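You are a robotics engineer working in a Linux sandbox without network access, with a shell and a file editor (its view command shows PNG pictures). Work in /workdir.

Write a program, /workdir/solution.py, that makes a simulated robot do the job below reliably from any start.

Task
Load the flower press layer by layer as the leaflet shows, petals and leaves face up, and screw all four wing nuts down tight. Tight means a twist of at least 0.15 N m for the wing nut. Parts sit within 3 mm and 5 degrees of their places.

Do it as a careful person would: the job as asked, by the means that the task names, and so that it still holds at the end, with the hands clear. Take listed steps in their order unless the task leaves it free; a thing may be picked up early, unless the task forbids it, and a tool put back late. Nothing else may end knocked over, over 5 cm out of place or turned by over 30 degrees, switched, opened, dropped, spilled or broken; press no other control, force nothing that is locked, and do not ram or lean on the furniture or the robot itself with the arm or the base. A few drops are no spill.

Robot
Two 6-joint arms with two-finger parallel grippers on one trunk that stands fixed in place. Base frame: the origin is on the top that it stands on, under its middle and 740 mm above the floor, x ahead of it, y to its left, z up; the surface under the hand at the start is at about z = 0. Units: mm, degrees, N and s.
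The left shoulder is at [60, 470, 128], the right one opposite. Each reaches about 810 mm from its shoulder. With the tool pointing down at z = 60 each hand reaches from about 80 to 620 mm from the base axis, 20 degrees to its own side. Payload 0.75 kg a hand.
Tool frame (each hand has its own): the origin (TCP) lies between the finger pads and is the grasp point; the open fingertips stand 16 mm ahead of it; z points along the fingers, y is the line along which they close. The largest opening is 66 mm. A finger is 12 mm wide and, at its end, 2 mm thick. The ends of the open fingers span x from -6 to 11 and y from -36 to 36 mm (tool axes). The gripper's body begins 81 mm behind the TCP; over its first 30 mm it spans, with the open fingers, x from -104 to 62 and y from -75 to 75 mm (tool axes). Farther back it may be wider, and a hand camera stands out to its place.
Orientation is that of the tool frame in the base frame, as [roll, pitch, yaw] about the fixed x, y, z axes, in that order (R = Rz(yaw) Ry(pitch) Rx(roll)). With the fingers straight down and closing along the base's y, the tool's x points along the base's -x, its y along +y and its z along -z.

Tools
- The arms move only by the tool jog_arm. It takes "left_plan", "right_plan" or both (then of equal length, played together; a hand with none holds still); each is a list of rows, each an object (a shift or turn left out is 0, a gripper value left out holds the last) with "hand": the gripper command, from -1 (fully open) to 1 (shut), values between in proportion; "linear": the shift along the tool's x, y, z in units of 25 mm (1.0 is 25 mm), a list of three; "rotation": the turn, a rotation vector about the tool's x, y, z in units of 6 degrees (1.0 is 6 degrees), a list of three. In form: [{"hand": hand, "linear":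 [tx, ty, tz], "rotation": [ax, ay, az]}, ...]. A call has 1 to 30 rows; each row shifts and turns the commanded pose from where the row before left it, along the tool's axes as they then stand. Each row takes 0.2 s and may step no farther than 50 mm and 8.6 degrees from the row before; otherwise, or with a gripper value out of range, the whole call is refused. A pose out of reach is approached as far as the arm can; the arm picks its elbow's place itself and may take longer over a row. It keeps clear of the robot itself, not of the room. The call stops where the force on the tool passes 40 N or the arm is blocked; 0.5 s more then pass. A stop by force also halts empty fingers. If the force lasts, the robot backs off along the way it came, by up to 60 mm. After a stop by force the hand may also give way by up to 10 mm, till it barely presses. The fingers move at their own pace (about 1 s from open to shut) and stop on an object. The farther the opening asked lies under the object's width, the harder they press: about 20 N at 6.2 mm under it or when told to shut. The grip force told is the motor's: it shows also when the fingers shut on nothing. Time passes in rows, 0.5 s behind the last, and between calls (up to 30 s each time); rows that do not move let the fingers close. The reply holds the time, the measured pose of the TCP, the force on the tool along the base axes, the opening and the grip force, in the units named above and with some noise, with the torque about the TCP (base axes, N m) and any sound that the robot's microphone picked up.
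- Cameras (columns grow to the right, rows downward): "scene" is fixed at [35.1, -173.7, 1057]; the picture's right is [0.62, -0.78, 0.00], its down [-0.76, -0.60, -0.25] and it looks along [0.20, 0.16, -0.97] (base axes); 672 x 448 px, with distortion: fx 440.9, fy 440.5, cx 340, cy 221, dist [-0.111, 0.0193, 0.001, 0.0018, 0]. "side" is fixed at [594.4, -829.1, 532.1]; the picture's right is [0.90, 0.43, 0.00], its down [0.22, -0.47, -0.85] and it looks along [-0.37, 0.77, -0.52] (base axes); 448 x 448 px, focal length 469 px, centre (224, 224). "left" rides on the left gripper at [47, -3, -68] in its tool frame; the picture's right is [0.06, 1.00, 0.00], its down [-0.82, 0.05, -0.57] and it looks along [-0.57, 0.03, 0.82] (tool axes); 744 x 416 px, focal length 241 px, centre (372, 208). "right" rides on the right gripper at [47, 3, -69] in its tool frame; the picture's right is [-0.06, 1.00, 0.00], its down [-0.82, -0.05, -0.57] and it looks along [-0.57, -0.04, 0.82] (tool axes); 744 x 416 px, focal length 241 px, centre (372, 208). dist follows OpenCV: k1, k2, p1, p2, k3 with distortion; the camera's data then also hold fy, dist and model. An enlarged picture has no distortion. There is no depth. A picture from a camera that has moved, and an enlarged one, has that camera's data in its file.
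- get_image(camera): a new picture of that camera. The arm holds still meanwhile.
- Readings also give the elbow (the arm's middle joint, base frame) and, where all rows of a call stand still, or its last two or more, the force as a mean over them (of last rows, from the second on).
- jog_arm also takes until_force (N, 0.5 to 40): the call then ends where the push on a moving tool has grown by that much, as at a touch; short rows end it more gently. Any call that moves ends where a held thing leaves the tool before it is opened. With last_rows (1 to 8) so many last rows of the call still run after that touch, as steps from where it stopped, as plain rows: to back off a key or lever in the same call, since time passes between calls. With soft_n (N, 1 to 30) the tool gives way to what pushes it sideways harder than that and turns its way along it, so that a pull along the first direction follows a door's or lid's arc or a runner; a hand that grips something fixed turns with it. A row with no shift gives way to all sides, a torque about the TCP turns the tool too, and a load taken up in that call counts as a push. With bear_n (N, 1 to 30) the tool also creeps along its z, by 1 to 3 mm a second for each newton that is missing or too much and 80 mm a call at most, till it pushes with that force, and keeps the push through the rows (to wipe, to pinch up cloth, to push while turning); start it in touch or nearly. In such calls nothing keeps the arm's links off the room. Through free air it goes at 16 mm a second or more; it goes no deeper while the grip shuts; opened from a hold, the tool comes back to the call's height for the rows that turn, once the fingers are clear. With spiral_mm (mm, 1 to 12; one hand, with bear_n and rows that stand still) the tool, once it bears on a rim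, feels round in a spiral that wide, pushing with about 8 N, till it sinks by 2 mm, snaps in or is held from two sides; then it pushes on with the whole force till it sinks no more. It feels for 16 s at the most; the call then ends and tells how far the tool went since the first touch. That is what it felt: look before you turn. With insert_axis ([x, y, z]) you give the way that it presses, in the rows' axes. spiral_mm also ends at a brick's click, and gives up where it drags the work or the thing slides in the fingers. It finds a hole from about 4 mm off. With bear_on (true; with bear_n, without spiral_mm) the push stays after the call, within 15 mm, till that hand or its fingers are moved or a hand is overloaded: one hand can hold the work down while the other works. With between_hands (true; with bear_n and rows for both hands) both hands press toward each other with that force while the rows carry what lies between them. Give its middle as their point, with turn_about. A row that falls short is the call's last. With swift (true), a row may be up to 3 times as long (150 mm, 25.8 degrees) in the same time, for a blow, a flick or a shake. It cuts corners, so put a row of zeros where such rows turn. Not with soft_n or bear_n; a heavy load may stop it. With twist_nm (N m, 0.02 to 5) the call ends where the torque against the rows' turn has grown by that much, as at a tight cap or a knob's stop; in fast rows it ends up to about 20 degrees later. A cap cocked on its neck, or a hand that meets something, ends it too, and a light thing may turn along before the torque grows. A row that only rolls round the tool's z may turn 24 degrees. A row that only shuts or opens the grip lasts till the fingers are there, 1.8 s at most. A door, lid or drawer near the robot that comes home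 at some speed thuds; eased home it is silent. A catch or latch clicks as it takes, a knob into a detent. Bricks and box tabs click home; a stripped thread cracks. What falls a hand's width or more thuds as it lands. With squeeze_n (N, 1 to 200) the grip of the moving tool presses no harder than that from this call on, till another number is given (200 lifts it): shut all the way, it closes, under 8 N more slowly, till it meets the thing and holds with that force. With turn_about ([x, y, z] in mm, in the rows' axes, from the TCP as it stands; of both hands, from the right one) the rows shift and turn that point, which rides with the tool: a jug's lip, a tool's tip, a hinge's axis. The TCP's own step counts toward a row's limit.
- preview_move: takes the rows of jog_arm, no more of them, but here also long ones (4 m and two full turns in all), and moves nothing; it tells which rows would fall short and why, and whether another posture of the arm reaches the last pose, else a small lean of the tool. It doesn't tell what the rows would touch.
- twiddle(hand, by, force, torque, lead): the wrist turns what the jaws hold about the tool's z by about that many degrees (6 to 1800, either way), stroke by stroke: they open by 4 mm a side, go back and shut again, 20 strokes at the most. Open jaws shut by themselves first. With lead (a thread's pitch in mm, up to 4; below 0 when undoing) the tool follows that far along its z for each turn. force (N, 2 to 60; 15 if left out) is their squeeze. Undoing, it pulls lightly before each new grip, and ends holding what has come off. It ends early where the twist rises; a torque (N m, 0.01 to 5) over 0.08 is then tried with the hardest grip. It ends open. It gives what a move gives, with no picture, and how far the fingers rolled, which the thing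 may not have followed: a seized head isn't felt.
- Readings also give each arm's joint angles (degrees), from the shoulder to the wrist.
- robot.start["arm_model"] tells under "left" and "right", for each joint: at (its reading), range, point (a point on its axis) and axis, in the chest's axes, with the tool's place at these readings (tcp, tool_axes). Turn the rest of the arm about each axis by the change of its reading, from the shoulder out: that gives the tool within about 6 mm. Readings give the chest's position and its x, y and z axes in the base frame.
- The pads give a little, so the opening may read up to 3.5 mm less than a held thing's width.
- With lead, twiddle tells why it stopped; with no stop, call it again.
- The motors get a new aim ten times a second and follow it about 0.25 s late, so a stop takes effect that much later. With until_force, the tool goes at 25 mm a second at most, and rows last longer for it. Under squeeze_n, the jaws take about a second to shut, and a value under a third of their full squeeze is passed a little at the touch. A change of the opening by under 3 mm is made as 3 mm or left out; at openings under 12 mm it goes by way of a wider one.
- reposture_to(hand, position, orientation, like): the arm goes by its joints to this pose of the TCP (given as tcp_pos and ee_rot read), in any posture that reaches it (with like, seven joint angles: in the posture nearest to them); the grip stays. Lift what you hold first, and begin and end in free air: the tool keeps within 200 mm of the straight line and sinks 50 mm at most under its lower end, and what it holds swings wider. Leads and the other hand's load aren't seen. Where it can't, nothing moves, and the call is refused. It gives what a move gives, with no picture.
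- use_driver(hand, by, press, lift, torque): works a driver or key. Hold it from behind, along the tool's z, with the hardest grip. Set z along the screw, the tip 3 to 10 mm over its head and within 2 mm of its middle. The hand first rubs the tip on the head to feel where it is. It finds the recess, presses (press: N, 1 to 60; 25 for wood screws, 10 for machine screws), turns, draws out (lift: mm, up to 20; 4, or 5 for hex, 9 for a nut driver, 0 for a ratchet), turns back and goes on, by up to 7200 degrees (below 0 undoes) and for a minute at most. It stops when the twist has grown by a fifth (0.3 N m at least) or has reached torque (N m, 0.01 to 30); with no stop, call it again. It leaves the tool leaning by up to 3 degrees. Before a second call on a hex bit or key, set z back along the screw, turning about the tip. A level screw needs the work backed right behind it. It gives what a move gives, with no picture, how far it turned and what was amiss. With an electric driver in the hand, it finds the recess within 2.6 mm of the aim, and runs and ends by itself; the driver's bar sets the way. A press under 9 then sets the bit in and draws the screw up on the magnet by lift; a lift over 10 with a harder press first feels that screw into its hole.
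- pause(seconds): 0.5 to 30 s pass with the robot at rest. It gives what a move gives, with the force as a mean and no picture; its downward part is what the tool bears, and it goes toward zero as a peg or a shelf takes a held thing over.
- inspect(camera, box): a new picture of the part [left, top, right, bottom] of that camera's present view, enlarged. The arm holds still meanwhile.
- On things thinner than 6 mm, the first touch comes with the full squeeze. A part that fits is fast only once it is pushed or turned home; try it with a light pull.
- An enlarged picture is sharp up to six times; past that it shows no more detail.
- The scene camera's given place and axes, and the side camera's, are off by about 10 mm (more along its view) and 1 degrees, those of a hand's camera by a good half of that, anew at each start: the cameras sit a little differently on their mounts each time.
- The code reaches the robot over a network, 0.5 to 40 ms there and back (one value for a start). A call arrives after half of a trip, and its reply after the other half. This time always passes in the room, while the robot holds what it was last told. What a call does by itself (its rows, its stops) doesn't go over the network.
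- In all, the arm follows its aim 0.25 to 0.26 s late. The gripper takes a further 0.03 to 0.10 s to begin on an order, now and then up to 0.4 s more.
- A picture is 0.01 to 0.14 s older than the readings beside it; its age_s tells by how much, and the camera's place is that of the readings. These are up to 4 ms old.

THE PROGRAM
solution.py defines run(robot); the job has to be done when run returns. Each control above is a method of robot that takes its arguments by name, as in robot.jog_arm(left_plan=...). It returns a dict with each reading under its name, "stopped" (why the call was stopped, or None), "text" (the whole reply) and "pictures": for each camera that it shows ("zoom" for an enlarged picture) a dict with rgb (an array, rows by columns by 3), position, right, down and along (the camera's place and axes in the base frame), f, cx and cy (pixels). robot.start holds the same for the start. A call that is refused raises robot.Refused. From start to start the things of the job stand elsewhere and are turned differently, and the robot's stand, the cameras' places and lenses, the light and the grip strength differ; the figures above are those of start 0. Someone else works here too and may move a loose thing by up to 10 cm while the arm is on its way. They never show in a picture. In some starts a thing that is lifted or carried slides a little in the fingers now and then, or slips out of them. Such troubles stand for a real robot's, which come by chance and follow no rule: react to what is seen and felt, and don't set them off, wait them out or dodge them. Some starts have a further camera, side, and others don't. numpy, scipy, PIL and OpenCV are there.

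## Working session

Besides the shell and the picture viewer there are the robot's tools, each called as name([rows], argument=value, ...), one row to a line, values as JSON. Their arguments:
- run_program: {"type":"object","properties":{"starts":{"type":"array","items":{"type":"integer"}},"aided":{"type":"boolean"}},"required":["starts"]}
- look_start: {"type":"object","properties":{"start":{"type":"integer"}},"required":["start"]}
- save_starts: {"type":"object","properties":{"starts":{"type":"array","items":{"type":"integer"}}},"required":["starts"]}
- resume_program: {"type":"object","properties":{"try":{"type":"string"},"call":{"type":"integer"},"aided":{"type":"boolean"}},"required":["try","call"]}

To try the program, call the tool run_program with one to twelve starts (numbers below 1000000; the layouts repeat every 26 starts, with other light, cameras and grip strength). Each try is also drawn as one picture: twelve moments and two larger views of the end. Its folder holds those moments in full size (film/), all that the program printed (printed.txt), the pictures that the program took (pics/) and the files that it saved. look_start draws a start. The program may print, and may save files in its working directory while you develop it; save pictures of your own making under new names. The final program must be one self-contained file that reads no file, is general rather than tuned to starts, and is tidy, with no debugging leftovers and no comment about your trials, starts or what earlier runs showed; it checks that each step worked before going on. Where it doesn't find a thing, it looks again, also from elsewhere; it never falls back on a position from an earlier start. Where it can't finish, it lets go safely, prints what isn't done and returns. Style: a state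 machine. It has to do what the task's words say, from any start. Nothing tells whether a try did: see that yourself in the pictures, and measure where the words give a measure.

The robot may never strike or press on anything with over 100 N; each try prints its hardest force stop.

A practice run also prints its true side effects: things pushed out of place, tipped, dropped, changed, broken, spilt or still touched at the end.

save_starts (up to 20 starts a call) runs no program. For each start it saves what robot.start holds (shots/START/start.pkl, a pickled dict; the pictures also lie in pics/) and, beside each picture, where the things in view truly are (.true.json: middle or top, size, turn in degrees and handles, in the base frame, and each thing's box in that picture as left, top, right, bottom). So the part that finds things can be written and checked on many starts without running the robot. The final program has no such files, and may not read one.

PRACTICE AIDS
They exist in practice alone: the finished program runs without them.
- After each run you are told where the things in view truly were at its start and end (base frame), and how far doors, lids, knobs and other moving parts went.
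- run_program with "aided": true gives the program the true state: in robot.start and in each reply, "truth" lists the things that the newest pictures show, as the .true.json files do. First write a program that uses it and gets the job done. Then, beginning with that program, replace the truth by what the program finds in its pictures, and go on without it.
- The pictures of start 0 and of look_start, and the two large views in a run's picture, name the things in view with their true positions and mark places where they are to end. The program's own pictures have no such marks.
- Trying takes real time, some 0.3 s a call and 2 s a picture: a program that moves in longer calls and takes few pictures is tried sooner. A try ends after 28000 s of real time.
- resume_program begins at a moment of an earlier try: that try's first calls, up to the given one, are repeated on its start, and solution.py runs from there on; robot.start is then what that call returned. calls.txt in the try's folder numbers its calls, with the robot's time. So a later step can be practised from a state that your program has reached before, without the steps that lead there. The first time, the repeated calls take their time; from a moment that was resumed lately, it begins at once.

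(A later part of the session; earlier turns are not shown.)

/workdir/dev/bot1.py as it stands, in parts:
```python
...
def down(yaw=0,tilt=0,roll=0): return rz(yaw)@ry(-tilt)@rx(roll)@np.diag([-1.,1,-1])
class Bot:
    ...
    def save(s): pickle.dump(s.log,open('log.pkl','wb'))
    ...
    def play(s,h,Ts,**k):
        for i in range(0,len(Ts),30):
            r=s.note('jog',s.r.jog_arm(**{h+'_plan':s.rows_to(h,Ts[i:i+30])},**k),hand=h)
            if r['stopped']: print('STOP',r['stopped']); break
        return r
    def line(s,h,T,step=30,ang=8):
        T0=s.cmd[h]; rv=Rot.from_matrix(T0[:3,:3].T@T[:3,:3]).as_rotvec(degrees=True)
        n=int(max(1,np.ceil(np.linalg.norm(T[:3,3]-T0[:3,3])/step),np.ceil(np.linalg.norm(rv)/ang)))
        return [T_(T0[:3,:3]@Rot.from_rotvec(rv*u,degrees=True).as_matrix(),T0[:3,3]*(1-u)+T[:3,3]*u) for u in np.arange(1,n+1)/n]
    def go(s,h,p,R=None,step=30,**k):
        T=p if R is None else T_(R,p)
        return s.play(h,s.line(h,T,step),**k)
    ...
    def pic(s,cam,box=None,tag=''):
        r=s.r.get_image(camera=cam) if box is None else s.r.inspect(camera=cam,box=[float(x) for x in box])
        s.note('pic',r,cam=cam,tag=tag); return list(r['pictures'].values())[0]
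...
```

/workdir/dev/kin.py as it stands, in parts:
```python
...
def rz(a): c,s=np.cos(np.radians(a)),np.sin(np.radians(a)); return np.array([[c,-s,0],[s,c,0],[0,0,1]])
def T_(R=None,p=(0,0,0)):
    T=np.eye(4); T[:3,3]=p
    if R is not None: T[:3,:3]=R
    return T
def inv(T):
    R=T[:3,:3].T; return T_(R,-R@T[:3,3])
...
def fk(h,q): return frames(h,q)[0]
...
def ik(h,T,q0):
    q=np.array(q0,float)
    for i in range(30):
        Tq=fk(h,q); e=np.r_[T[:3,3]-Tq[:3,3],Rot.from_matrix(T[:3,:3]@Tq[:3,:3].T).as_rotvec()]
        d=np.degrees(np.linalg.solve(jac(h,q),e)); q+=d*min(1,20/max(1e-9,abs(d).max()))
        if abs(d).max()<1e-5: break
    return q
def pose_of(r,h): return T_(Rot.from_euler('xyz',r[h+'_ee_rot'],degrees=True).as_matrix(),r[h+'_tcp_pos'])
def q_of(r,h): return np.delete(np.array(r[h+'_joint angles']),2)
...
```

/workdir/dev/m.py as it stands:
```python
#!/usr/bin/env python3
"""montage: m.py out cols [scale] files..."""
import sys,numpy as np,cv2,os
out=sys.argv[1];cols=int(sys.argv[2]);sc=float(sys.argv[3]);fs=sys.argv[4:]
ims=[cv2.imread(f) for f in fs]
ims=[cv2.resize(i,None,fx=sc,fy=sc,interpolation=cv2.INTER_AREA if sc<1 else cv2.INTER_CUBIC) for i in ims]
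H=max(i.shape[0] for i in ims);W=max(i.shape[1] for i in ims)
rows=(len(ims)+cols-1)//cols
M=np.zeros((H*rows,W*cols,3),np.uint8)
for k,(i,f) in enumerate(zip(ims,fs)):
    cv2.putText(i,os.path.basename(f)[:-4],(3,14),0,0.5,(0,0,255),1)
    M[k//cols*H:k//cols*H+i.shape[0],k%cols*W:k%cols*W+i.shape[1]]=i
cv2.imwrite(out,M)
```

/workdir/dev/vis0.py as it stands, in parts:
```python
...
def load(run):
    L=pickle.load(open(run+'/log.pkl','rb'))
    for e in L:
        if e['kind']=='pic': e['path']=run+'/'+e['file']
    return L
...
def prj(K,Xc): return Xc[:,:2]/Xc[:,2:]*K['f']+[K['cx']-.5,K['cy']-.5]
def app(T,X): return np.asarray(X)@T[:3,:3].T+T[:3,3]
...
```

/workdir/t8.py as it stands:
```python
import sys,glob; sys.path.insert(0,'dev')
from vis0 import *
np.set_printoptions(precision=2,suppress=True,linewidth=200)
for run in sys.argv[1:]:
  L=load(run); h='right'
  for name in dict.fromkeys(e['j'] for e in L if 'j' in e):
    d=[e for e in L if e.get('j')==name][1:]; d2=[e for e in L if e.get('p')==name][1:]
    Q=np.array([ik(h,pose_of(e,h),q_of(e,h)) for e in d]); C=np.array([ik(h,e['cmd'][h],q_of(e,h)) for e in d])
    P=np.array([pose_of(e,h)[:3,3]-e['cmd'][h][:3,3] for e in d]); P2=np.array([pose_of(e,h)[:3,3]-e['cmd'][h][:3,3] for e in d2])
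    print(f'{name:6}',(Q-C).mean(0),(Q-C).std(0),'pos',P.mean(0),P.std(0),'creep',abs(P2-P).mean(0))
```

run_program(starts=[0,8])

```text
start 0: the program ran to its end; ended at 337 s after 226 calls; force stops 0; side effects: none; picture: runs/008_start0/film.png
truly, at the start (base frame, mm): press base middle [299.0, -99.0, 37.0], turned -4.0 degrees; press card middle [181.0, 56.0, 18.0], turned 9.0 degrees; blotter middle [338.0, 177.0, 17.0], turned 9.0 degrees; press card middle [165.0, 144.0, 18.0], turned 11.0 degrees; blotter middle [305.0, 354.0, 17.0], turned 12.0 degrees; press card middle [148.0, 233.0, 18.0], turned 12.0 degrees; blotter middle [354.0, 88.0, 17.0], turned 12.0 degrees; press card middle [132.0, 321.0, 18.0], turned 9.0 degrees; press pad middle [321.0, 265.0, 19.0], turned 11.0 degrees; top board middle [465.0, -259.0, 19.0], turned -82.0 degrees; collar middle [464.0, -47.0, 5.0], turned -123.0 degrees; collar middle [186.0, -185.0, 5.0], turned -80.0 degrees; collar middle [292.0, -318.0, 5.0], turned -16.0 degrees; collar middle [274.0, -276.0, 5.0], turned -7.0 degrees; wing nut middle [129.0, -61.0, 7.0], turned 88.0 degrees; wing nut middle [191.0, -244.0, 7.0], turned -99.0 degrees
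truly, at the end (base frame, mm): press base middle [299.0, -99.0, 37.0], turned -4.0 degrees; press card middle [181.0, 56.0, 18.0], turned 9.0 degrees; blotter middle [338.0, 177.0, 17.0], turned 9.0 degrees; press card middle [165.0, 144.0, 18.0], turned 11.0 degrees; blotter middle [305.0, 354.0, 17.0], turned 12.0 degrees; press card middle [148.0, 233.0, 18.0], turned 12.0 degrees; blotter middle [354.0, 88.0, 17.0], turned 12.0 degrees; press card middle [132.0, 321.0, 18.0], turned 9.0 degrees; press pad middle [321.0, 265.0, 19.0], turned 11.0 degrees; top board middle [465.0, -259.0, 19.0], turned -82.0 degrees; collar middle [464.0, -47.0, 5.0], turned -123.0 degrees; collar middle [186.0, -185.0, 5.0], turned -80.0 degrees; collar middle [292.0, -318.0, 5.0], turned -16.0 degrees; collar middle [274.0, -276.0, 5.0], turned -7.0 degrees; wing nut middle [129.0, -61.0, 7.0], turned 88.0 degrees; wing nut middle [191.0, -244.0, 7.0], turned -99.0 degrees

start 8: the program ran to its end; ended at 341 s after 226 calls; force stops 0; side effects: none; picture: runs/008_start8/film.png
truly, at the start (base frame, mm): press base middle [286.0, -48.0, 37.0], turned -14.0 degrees; press card middle [259.0, 142.0, 18.0], turned 0.0 degrees; blotter middle [432.0, 237.0, 17.0], turned 0.0 degrees; press card middle [256.0, 232.0, 18.0], turned 2.0 degrees; blotter middle [427.0, 417.0, 17.0], turned 3.0 degrees; press card middle [253.0, 322.0, 18.0], turned 3.0 degrees; blotter middle [435.0, 147.0, 17.0], turned 3.0 degrees; press card middle [251.0, 412.0, 18.0], turned 0.0 degrees; press pad middle [429.0, 327.0, 19.0], turned 2.0 degrees; top board middle [541.0, -328.0, 19.0], turned 137.0 degrees; collar middle [479.0, 22.0, 5.0], turned -23.0 degrees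; collar middle [396.0, -289.0, 5.0], turned -84.0 degrees; collar middle [244.0, -176.0, 5.0], turned 137.0 degrees; collar middle [367.0, -250.0, 5.0], turned 50.0 degrees; wing nut middle [303.0, -144.0, 7.0], turned 99.0 degrees; wing nut middle [277.0, -239.0, 7.0], turned 60.0 degrees
truly, at the end (base frame, mm): press base middle [286.0, -48.0, 37.0], turned -14.0 degrees; press card middle [259.0, 142.0, 18.0], turned 0.0 degrees; blotter middle [432.0, 237.0, 17.0], turned 0.0 degrees; press card middle [256.0, 232.0, 18.0], turned 2.0 degrees; blotter middle [427.0, 417.0, 17.0], turned 3.0 degrees; press card middle [253.0, 322.0, 18.0], turned 3.0 degrees; blotter middle [435.0, 147.0, 17.0], turned 3.0 degrees; press card middle [251.0, 412.0, 18.0], turned 0.0 degrees; press pad middle [429.0, 327.0, 19.0], turned 2.0 degrees; top board middle [541.0, -328.0, 19.0], turned 137.0 degrees; collar middle [479.0, 22.0, 5.0], turned -23.0 degrees; collar middle [396.0, -289.0, 5.0], turned -84.0 degrees; collar middle [244.0, -176.0, 5.0], turned 137.0 degrees; collar middle [367.0, -250.0, 5.0], turned 50.0 degrees; wing nut middle [303.0, -144.0, 7.0], turned 99.0 degrees; wing nut middle [277.0, -239.0, 7.0], turned 60.0 degrees
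```

```bash
cd /workdir; python3 t8.py runs/008*
```

```text
step   [0.06 0.41 0.77 0.17 0.07 0.08] [0.17 0.24 0.36 0.1  0.19 0.2 ] pos [-2.81 -2.81 -7.09] [1.26 1.22 0.49] creep [0.21 0.19 0.11]
r2     [0.1  0.32 0.8  0.12 0.13 0.21] [0.13 0.17 0.28 0.07 0.16 0.12] pos [-3.07 -3.07 -6.55] [0.98 1.02 0.58] creep [0.16 0.15 0.09]
r5     [0.11 0.32 0.86 0.22 0.09 0.09] [0.11 0.17 0.23 0.14 0.21 0.16] pos [-3.52 -2.96 -6.83] [0.83 0.89 0.43] creep [0.15 0.13 0.09]
ease   [0.14 0.28 0.68 0.12 0.15 0.02] [0.08 0.16 0.21 0.11 0.15 0.14] pos [-3.11 -2.48 -5.65] [0.64 0.66 0.57] creep [0.21 0.12 0.05]
dith   [ 0.01  0.92  0.34 -0.03  0.08 -0.03] [0.13 0.25 0.3  0.08 0.15 0.15] pos [-0.91 -1.68 -8.87] [0.96 1.12 1.53] creep [0.04 0.06 0.1 ]
dith2  [-0.13  1.06  0.21 -0.14  0.09 -0.21] [0.14 0.21 0.42 0.05 0.31 0.18] pos [ 0.64 -1.95 -9.33] [1.02 1.23 1.59] creep [0.05 0.08 0.1 ]
pulse  [0.08 0.52 0.54 0.13 0.17 0.03] [0.1  0.21 0.24 0.12 0.2  0.18] pos [-2.49 -2.16 -6.77] [0.88 0.68 1.11] creep [0.12 0.09 0.04]
big    [0.01 0.37 0.74 0.19 0.24 0.04] [0.11 0.18 0.3  0.09 0.28 0.21] pos [-2.75 -3.35 -6.6 ] [0.79 0.76 0.89] creep [0.15 0.22 0.12]
step   [0.01 0.36 0.65 0.17 0.36 0.1 ] [0.1  0.19 0.25 0.09 0.29 0.12] pos [-2.66 -3.42 -6.07] [0.8  0.59 0.79] creep [0.15 0.18 0.08]
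r2     [0.09 0.31 0.9  0.18 0.21 0.11] [0.11 0.11 0.11 0.1  0.18 0.13] pos [-3.53 -3.63 -6.9 ] [0.79 0.4  0.71] creep [0.22 0.22 0.07]
r5     [0.07 0.32 0.89 0.19 0.11 0.03] [0.09 0.12 0.2  0.09 0.25 0.16] pos [-3.28 -3.32 -6.98] [0.48 0.72 0.56] creep [0.14 0.19 0.13]
ease   [0.07 0.28 0.92 0.14 0.12 0.08] [0.06 0.07 0.16 0.1  0.18 0.12] pos [-3.23 -3.59 -6.82] [0.48 0.36 0.68] creep [0.24 0.2  0.13]
dith   [-0.01  0.94  0.39 -0.03  0.04 -0.11] [0.07 0.17 0.2  0.06 0.11 0.11] pos [-0.86 -1.83 -9.28] [0.69 0.6  0.9 ] creep [0.05 0.07 0.09]
dith2  [-0.14  0.93  0.29 -0.1   0.   -0.2 ] [0.1  0.17 0.24 0.11 0.19 0.19] pos [ 0.58 -1.92 -8.74] [0.95 0.9  1.07] creep [0.03 0.07 0.08]
pulse  [0.09 0.63 0.27 0.17 0.53 0.07] [0.08 0.15 0.21 0.13 0.19 0.12] pos [-2.62 -2.09 -6.22] [0.59 0.83 1.27] creep [0.15 0.14 0.08]
big    [0.04 0.52 0.53 0.15 0.36 0.14] [0.08 0.17 0.29 0.1  0.22 0.19] pos [-2.55 -2.81 -6.71] [0.72 0.65 0.53] creep [0.17 0.22 0.13]
```

```bash
cd /workdir; stat -c '%y %n' solution.py runs/00[678]*/{printed.txt,log.pkl,film.png,solution.py,i001.png,i117.png} 2>/dev/null | cut -c12-19,36-; python3 -c "
import pickle
L=pickle.load(open('runs/006_start0/log.pkl','rb'))
print([ (e['right_finger_gap'],e['right_grip_force']) for e in L if e.get('tag')=='finger' and e['cam']=='right'])"
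```

```text
21:04:17 solution.py
20:48:19 runs/006_start0/printed.txt
20:48:21 runs/006_start8/printed.txt
20:48:21 runs/006_start9/printed.txt
20:59:10 runs/007_start0/printed.txt
21:04:27 runs/008_start0/printed.txt
21:04:28 runs/008_start8/printed.txt
20:50:52 runs/006_start0/log.pkl
20:50:57 runs/006_start8/log.pkl
20:51:03 runs/006_start9/log.pkl
21:03:09 runs/007_start0/log.pkl
21:07:26 runs/008_start0/log.pkl
21:07:26 runs/008_start8/log.pkl
00:00:00 runs/006_start0/film.png
00:00:00 runs/006_start8/film.png
00:00:00 runs/006_start9/film.png
00:00:00 runs/007_start0/film.png
00:00:00 runs/008_start0/film.png
00:00:00 runs/008_start8/film.png
20:48:19 runs/006_start0/solution.py
20:48:21 runs/006_start8/solution.py
20:48:20 runs/006_start9/solution.py
20:59:07 runs/007_start0/solution.py
21:04:27 runs/008_start0/solution.py
21:04:28 runs/008_start8/solution.py
20:48:22 runs/006_start0/i001.png
20:48:24 runs/006_start8/i001.png
20:48:24 runs/006_start9/i001.png
20:50:50 runs/006_start0/i117.png
20:50:56 runs/006_start8/i117.png
20:51:02 runs/006_start9/i117.png
[(66.0, 0.0), (66.0, 0.0), (45.0, 0.1), (45.0, 0.1), (25.0, 0.1), (25.0, 0.1), (10.0, 0.1), (10.0, 0.1), (0.0, 16.1), (0.0, 16.1)]
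```

```bash
cd /workdir; cat dev/kin.py dev/bot1.py > solution.py; cat >> solution.py <<'E'
def expm(x): return T_(Rot.from_rotvec(x[3:]).as_matrix(),x[:3])
def run(robot):
    b=Bot(robot); h='right'
    b.go('left',T_(down(-20),[300,380,280]))
    off=np.array([-0.94,-0.23,-0.19,1.09,1.61,3.02])
    CAM=T_(Rot.from_euler('ZYX',[93.42,0,-35.1],degrees=True).as_matrix(),[47.45,2.57,-68.28])@expm(np.array([-2.44,3.66,-1.4,-0.34*.01745,-0.16*.01745,0]))
    def look(tag,c,yaw,tilt,d,size,v=-100,roll=0):
        R=down(yaw,tilt,roll); c=np.array(c,float)
        ray=CAM@np.r_[np.array([0,v/240.7,1])/np.hypot(v/240.7,1)*d,1]
        T=T_(R,c-R@ray[:3]); q=ik(h,T,q_of(b.st,h))-off
        up=b.cmd[h].copy(); up[2,3]=max(up[2,3],120); Tc=fk(h,q); Tc[2,3]+=4; up2=Tc.copy(); up2[2,3]=max(up2[2,3],120)
        b.play(h,b.line(h,up)); b.play(h,b.line(h,up2)); b.play(h,b.line(h,Tc,15)+[Tc]*3)
        C=fk(h,ik(h,pose_of(b.st,h),q_of(b.st,h))+off)@CAM; x=inv(C)@np.r_[c,1]; u=x[:2]/x[2]*240.7+[372,208]; r=size/x[2]*240.7
        b.pic(h,[max(0,u[0]-r),max(0,u[1]-r),u[0]+r,u[1]+r],tag=tag); b.log[-1]['C']=C
        print(tag,yaw,tilt,T[:3,3].round(),b.log[-1]['file'])
    look('nut',[191,-244,7],-9,-10,115,20)
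    look('nut',[191,-244,7],-9,40,135,20,-60)
    look('nut',[191,-244,7],81,40,135,20,-60)
    look('nut',[191,-244,7],171,40,135,20,-60)
    look('collar',[274,-276,5],0,-10,115,15)
    look('collar',[274,-276,5],20,40,135,15,-60)
    look('top',[465,-259,12],8,-10,200,55)
    look('top',[465,-259,12],8,35,220,55)
    look('top',[465,-259,12],60,35,220,70)
    look('knob',[465,-259,25],8,40,150,25,-60)
    look('hole',[465-28*.99-62*.139,-259-28*.139+62*.99,12],8,-10,125,16)
    look('stud',[299-62-2,-99-28+4,65],0,40,125,15,-60)
    look('stud',[299-62-2,-99-28+4,20],45,40,190,30,-60)
    look('stud',[299-62-2,-99-28+4,73],0,-10,115,15)
    look('card',[181,56,19],99,-10,210,55)
    look('card',[181,56,19],99,35,220,55)
    look('card',[235,60,15],99,42,150,30,-60)
    look('blot',[354,88,19],90,30,260,55)
    b.save()
E
```

```text
(no output)
```

run_program(starts=[0], aided=true)

```text
start 0: the program ran to its end; ended at 92 s after 73 calls; force stops 0; side effects: none; picture: runs/009_start0/film.png
truly, at the start (base frame, mm): press base middle [299.0, -99.0, 37.0], turned -4.0 degrees; press card middle [181.0, 56.0, 18.0], turned 9.0 degrees; blotter middle [338.0, 177.0, 17.0], turned 9.0 degrees; press card middle [165.0, 144.0, 18.0], turned 11.0 degrees; blotter middle [305.0, 354.0, 17.0], turned 12.0 degrees; press card middle [148.0, 233.0, 18.0], turned 12.0 degrees; blotter middle [354.0, 88.0, 17.0], turned 12.0 degrees; press card middle [132.0, 321.0, 18.0], turned 9.0 degrees; press pad middle [321.0, 265.0, 19.0], turned 11.0 degrees; top board middle [465.0, -259.0, 19.0], turned -82.0 degrees; collar middle [464.0, -47.0, 5.0], turned -123.0 degrees; collar middle [186.0, -185.0, 5.0], turned -80.0 degrees; collar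 middle [292.0, -318.0, 5.0], turned -16.0 degrees; collar middle [274.0, -276.0, 5.0], turned -7.0 degrees; wing nut middle [129.0, -61.0, 7.0], turned 88.0 degrees; wing nut middle [191.0, -244.0, 7.0], turned -99.0 degrees
truly, at the end (base frame, mm): press base middle [299.0, -99.0, 37.0], turned -4.0 degrees; press card middle [181.0, 56.0, 18.0], turned 9.0 degrees; blotter middle [338.0, 177.0, 17.0], turned 9.0 degrees; press card middle [165.0, 144.0, 18.0], turned 11.0 degrees; blotter middle [305.0, 354.0, 17.0], turned 12.0 degrees; press card middle [148.0, 233.0, 18.0], turned 12.0 degrees; blotter middle [354.0, 88.0, 17.0], turned 12.0 degrees; press card middle [132.0, 321.0, 18.0], turned 9.0 degrees; press pad middle [321.0, 265.0, 19.0], turned 11.0 degrees; top board middle [465.0, -259.0, 19.0], turned -82.0 degrees; collar middle [464.0, -47.0, 5.0], turned -123.0 degrees; collar middle [186.0, -185.0, 5.0], turned -80.0 degrees; collar middle [292.0, -318.0, 5.0], turned -16.0 degrees; collar middle [274.0, -276.0, 5.0], turned -7.0 degrees; wing nut middle [129.0, -61.0, 7.0], turned 88.0 degrees; wing nut middle [191.0, -244.0, 7.0], turned -99.0 degrees
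nut -9 -10 [ 218. -246.   44.] i001.png
nut -9 40 [ 154. -235.   46.] i002.png
nut 81 40 [ 182. -281.   46.] i003.png
nut 171 40 [ 228. -253.   46.] i004.png
collar 0 -10 [ 301. -274.   42.] i005.png
collar 20 40 [ 237. -286.   44.] i006.png
top 8 -10 [ 487. -253.  133.] i007.png
top 8 35 [ 380. -267.  127.] i008.png
top 60 35 [ 420. -331.  127.] i009.png
knob 8 40 [ 414. -262.   71.] i010.png
hole 8 -10 [ 454. -196.   59.] i011.png
stud 0 40 [ 206. -120.   99.] i012.png
stud 45 40 [ 171. -181.   85.] i013.png
stud 0 -10 [ 262. -121.  110.] i014.png
card 99 -10 [174.  77. 150.] i015.png
card 99 35 [191. -28. 134.] i016.png
card 99 42 [240.   8.  59.] i017.png
blot 90 30 [350. -14. 170.] i018.png
```

```bash
cd /workdir/runs/009*; cat printed.txt;  python3 /workdir/dev/m.py /workdir/v/a.png 3 .85 i0*.png
```

```text
nut -9 -10 [ 218. -246.   44.] i001.png
nut -9 40 [ 154. -235.   46.] i002.png
nut 81 40 [ 182. -281.   46.] i003.png
nut 171 40 [ 228. -253.   46.] i004.png
collar 0 -10 [ 301. -274.   42.] i005.png
collar 20 40 [ 237. -286.   44.] i006.png
top 8 -10 [ 487. -253.  133.] i007.png
top 8 35 [ 380. -267.  127.] i008.png
top 60 35 [ 420. -331.  127.] i009.png
knob 8 40 [ 414. -262.   71.] i010.png
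hole 8 -10 [ 454. -196.   59.] i011.png
stud 0 40 [ 206. -120.   99.] i012.png
stud 45 40 [ 171. -181.   85.] i013.png
stud 0 -10 [ 262. -121.  110.] i014.png
card 99 -10 [174.  77. 150.] i015.png
card 99 35 [191. -28. 134.] i016.png
card 99 42 [240.   8.  59.] i017.png
blot 90 30 [350. -14. 170.] i018.png
```

View /workdir/v/a.png

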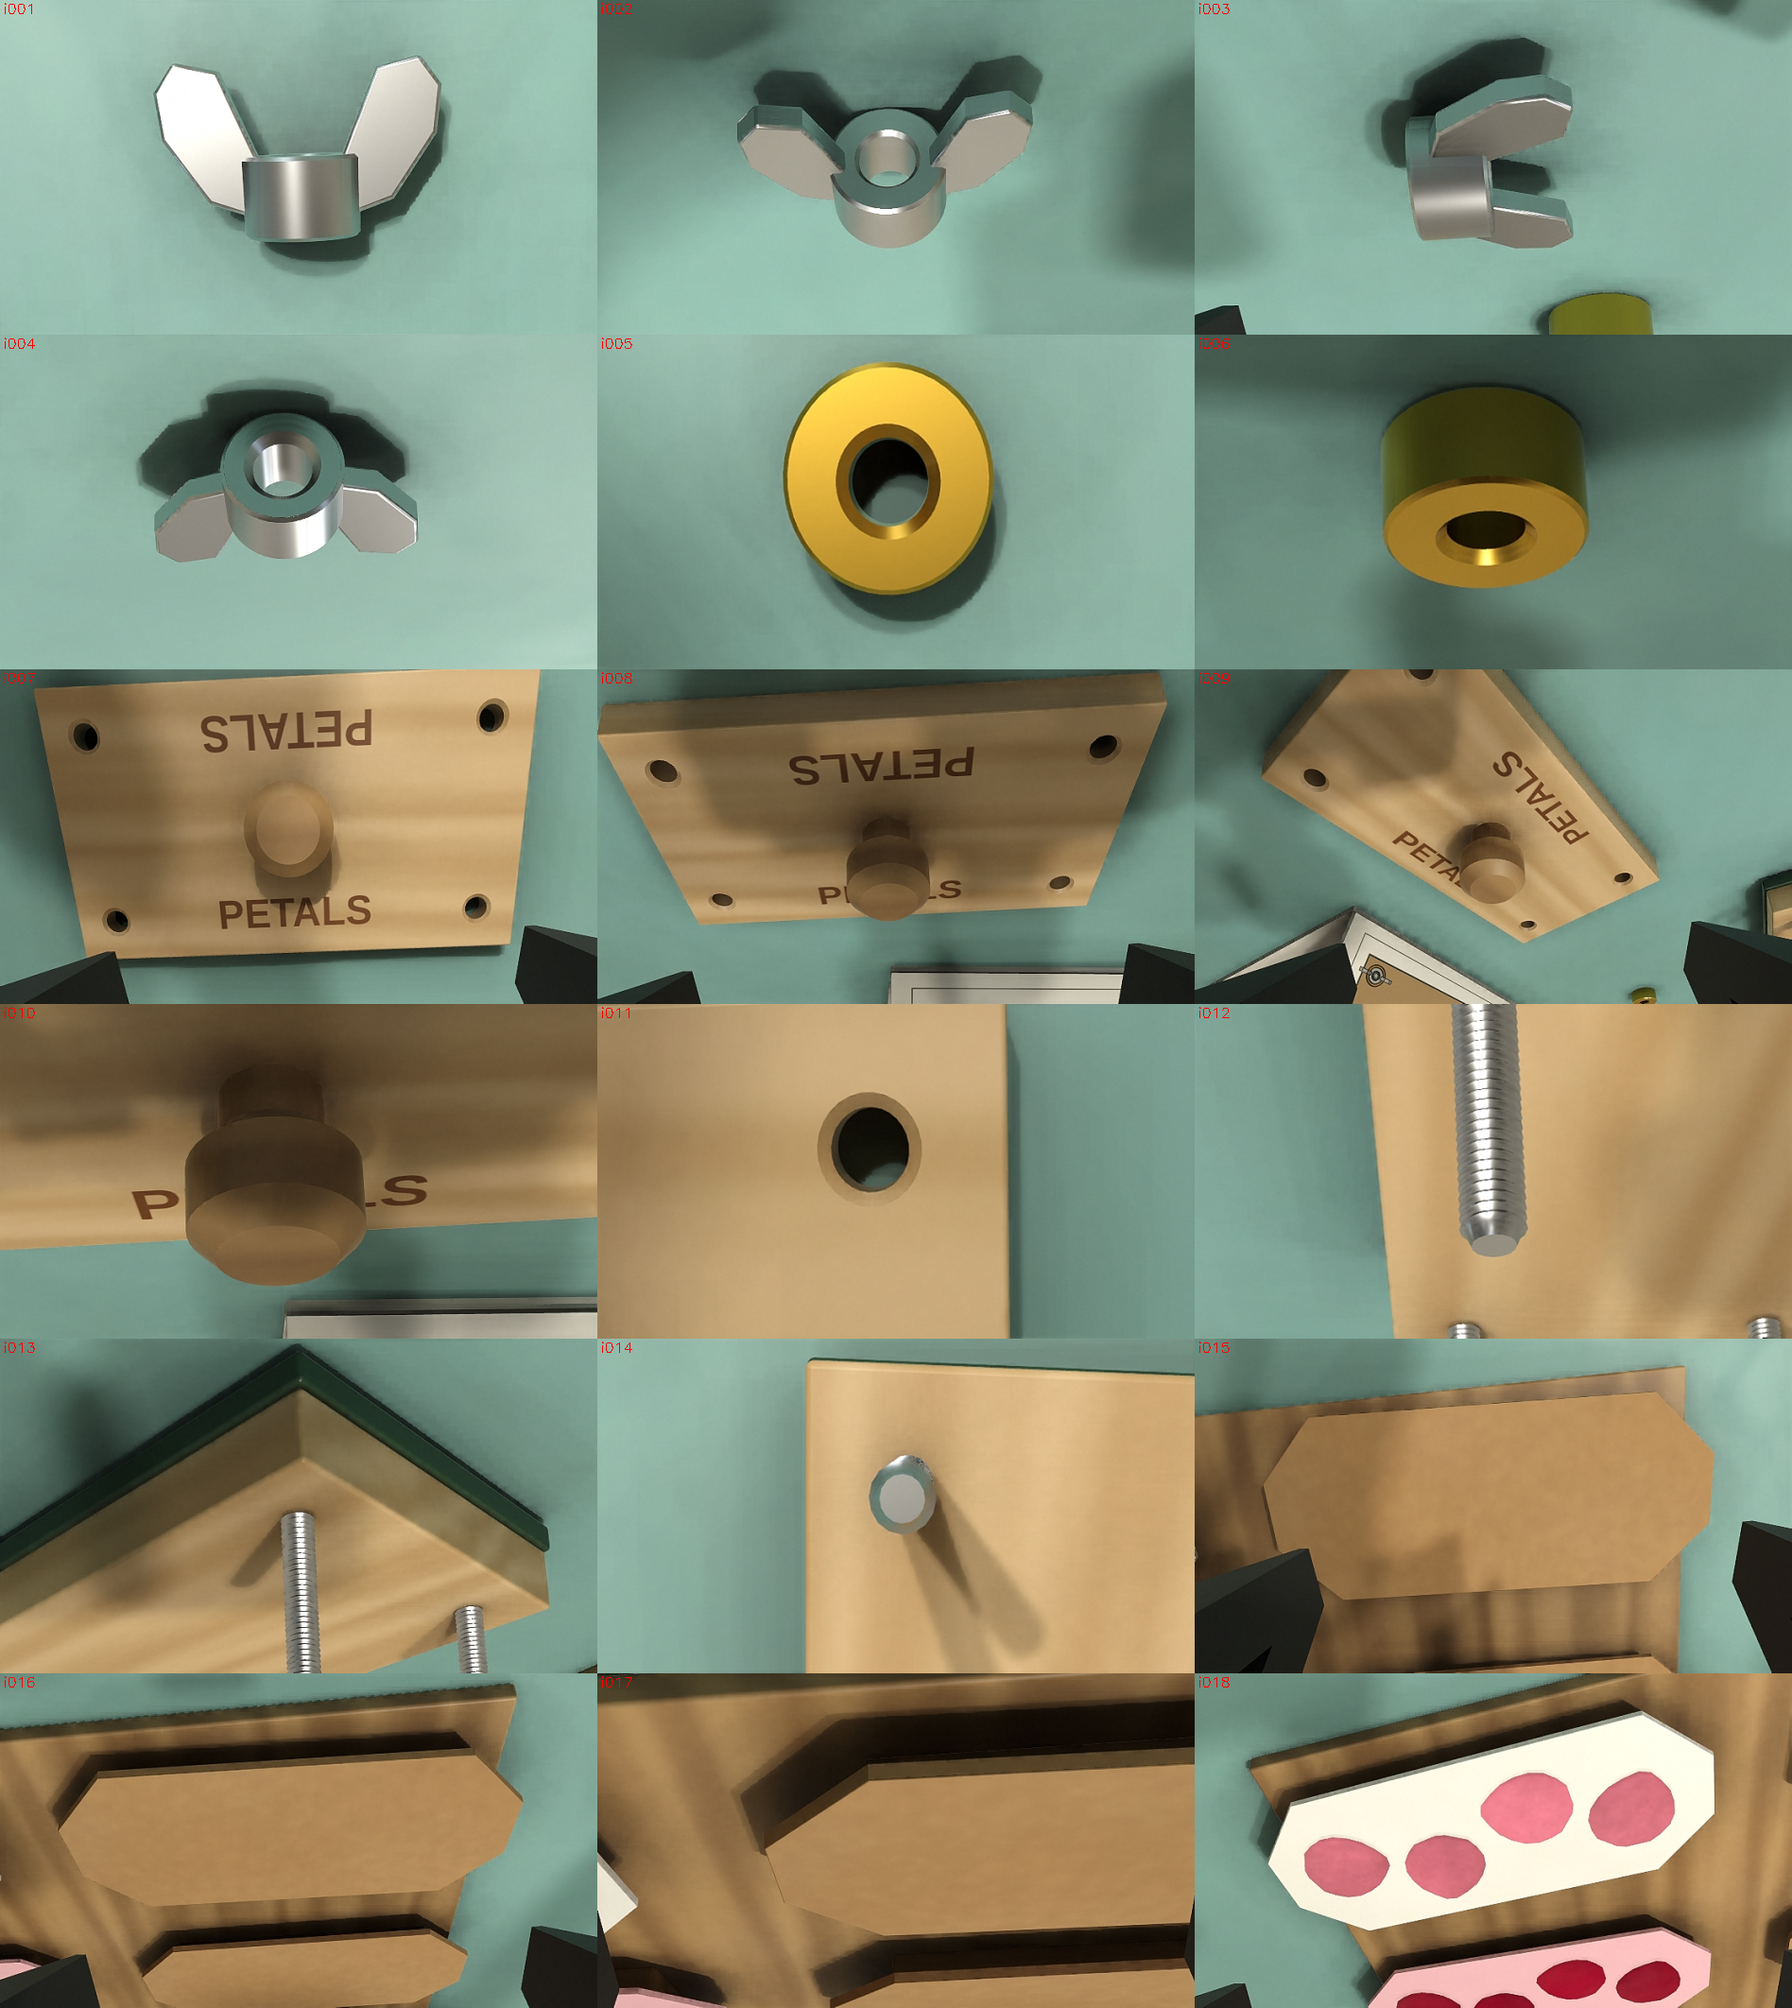

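```bash
cd /workdir; cat > t9.py <<'E'
import sys,glob; sys.path.insert(0,'dev')
from vis0 import *
L={e['file'][1:4]:e for e in load('runs/009_start0') if e['kind']=='pic'}
def rect_(k,o,a,b,ha,hb,W=640,grid=2):
    e=L[k]; s=W/(2*ha); H=int(2*hb*s); a=np.array(a,float);b=np.array(b,float)
    u,v=np.meshgrid((np.arange(W)-W/2+.5)/s,-(np.arange(H)-H/2+.5)/s)
    X=np.array(o)+u[...,None]*a+v[...,None]*b; m=prj(e['pic'],app(inv(e['C']),X.reshape(-1,3))).reshape(H,W,2).astype(np.float32)
    im=cv2.remap(cv2.imread(e['path']),m,None,cv2.INTER_CUBIC); ov=im.copy()
    for g in np.arange(-100,101,grid):
        c=(0,0,255) if g%(5*grid)==0 else (255,0,0)
        cv2.line(ov,(int(W/2+g*s),0),(int(W/2+g*s),H),c); cv2.line(ov,(0,int(H/2-g*s)),(W,int(H/2-g*s)),c)
    im=cv2.addWeighted(im,.75,ov,.25,0); cv2.putText(im,f'{k} grid {grid} s={s:.2f}',(3,14),0,.5,(0,0,255)); return im
def ax(y): return rz(y)[:,0],rz(y)[:,1]
ims=[rect_('001',[191,-244,8.5],*ax(81),20,15,grid=1),rect_('005',[274,-276,9],*ax(0),16,12,grid=1),rect_('011',[465-28*.99-62*.139,-259-28*.139+62*.99,12],*ax(8),16,12,grid=1),
 rect_('010',[465,-259,22],ax(8)[1],[0,0,1],32,24),rect_('014',[235,-123,73],*ax(-4),8,6,grid=1),rect_('012',[235.2,-122.6,68],ax(0)[1],[0,0,1],10,7.5,grid=1),
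 rect_('002',[191-9.5*.988,-244+9.5*.156,7],ax(-9)[1],[0,0,1],20,15,grid=1),rect_('003',[191,-244,7],ax(-9)[0],[0,0,1],20,15,grid=1),rect_('017',[181+26*.156+50*.988,56-26*.988+50*.156,12],ax(9)[0],[0,0,1],24,18,grid=1)]
cv2.imwrite('v/a.png',np.vstack([np.hstack(ims[i:i+3]) for i in(0,3,6)]))
cv2.imwrite('v/b.png',np.vstack([rect_('015',[181,56,19],*ax(9),90,45,1440,2),rect_('007',[465,-259,12],*ax(-82),90,45,1440,2)]))
E
python3 t9.py
```

```text
(no output)
```

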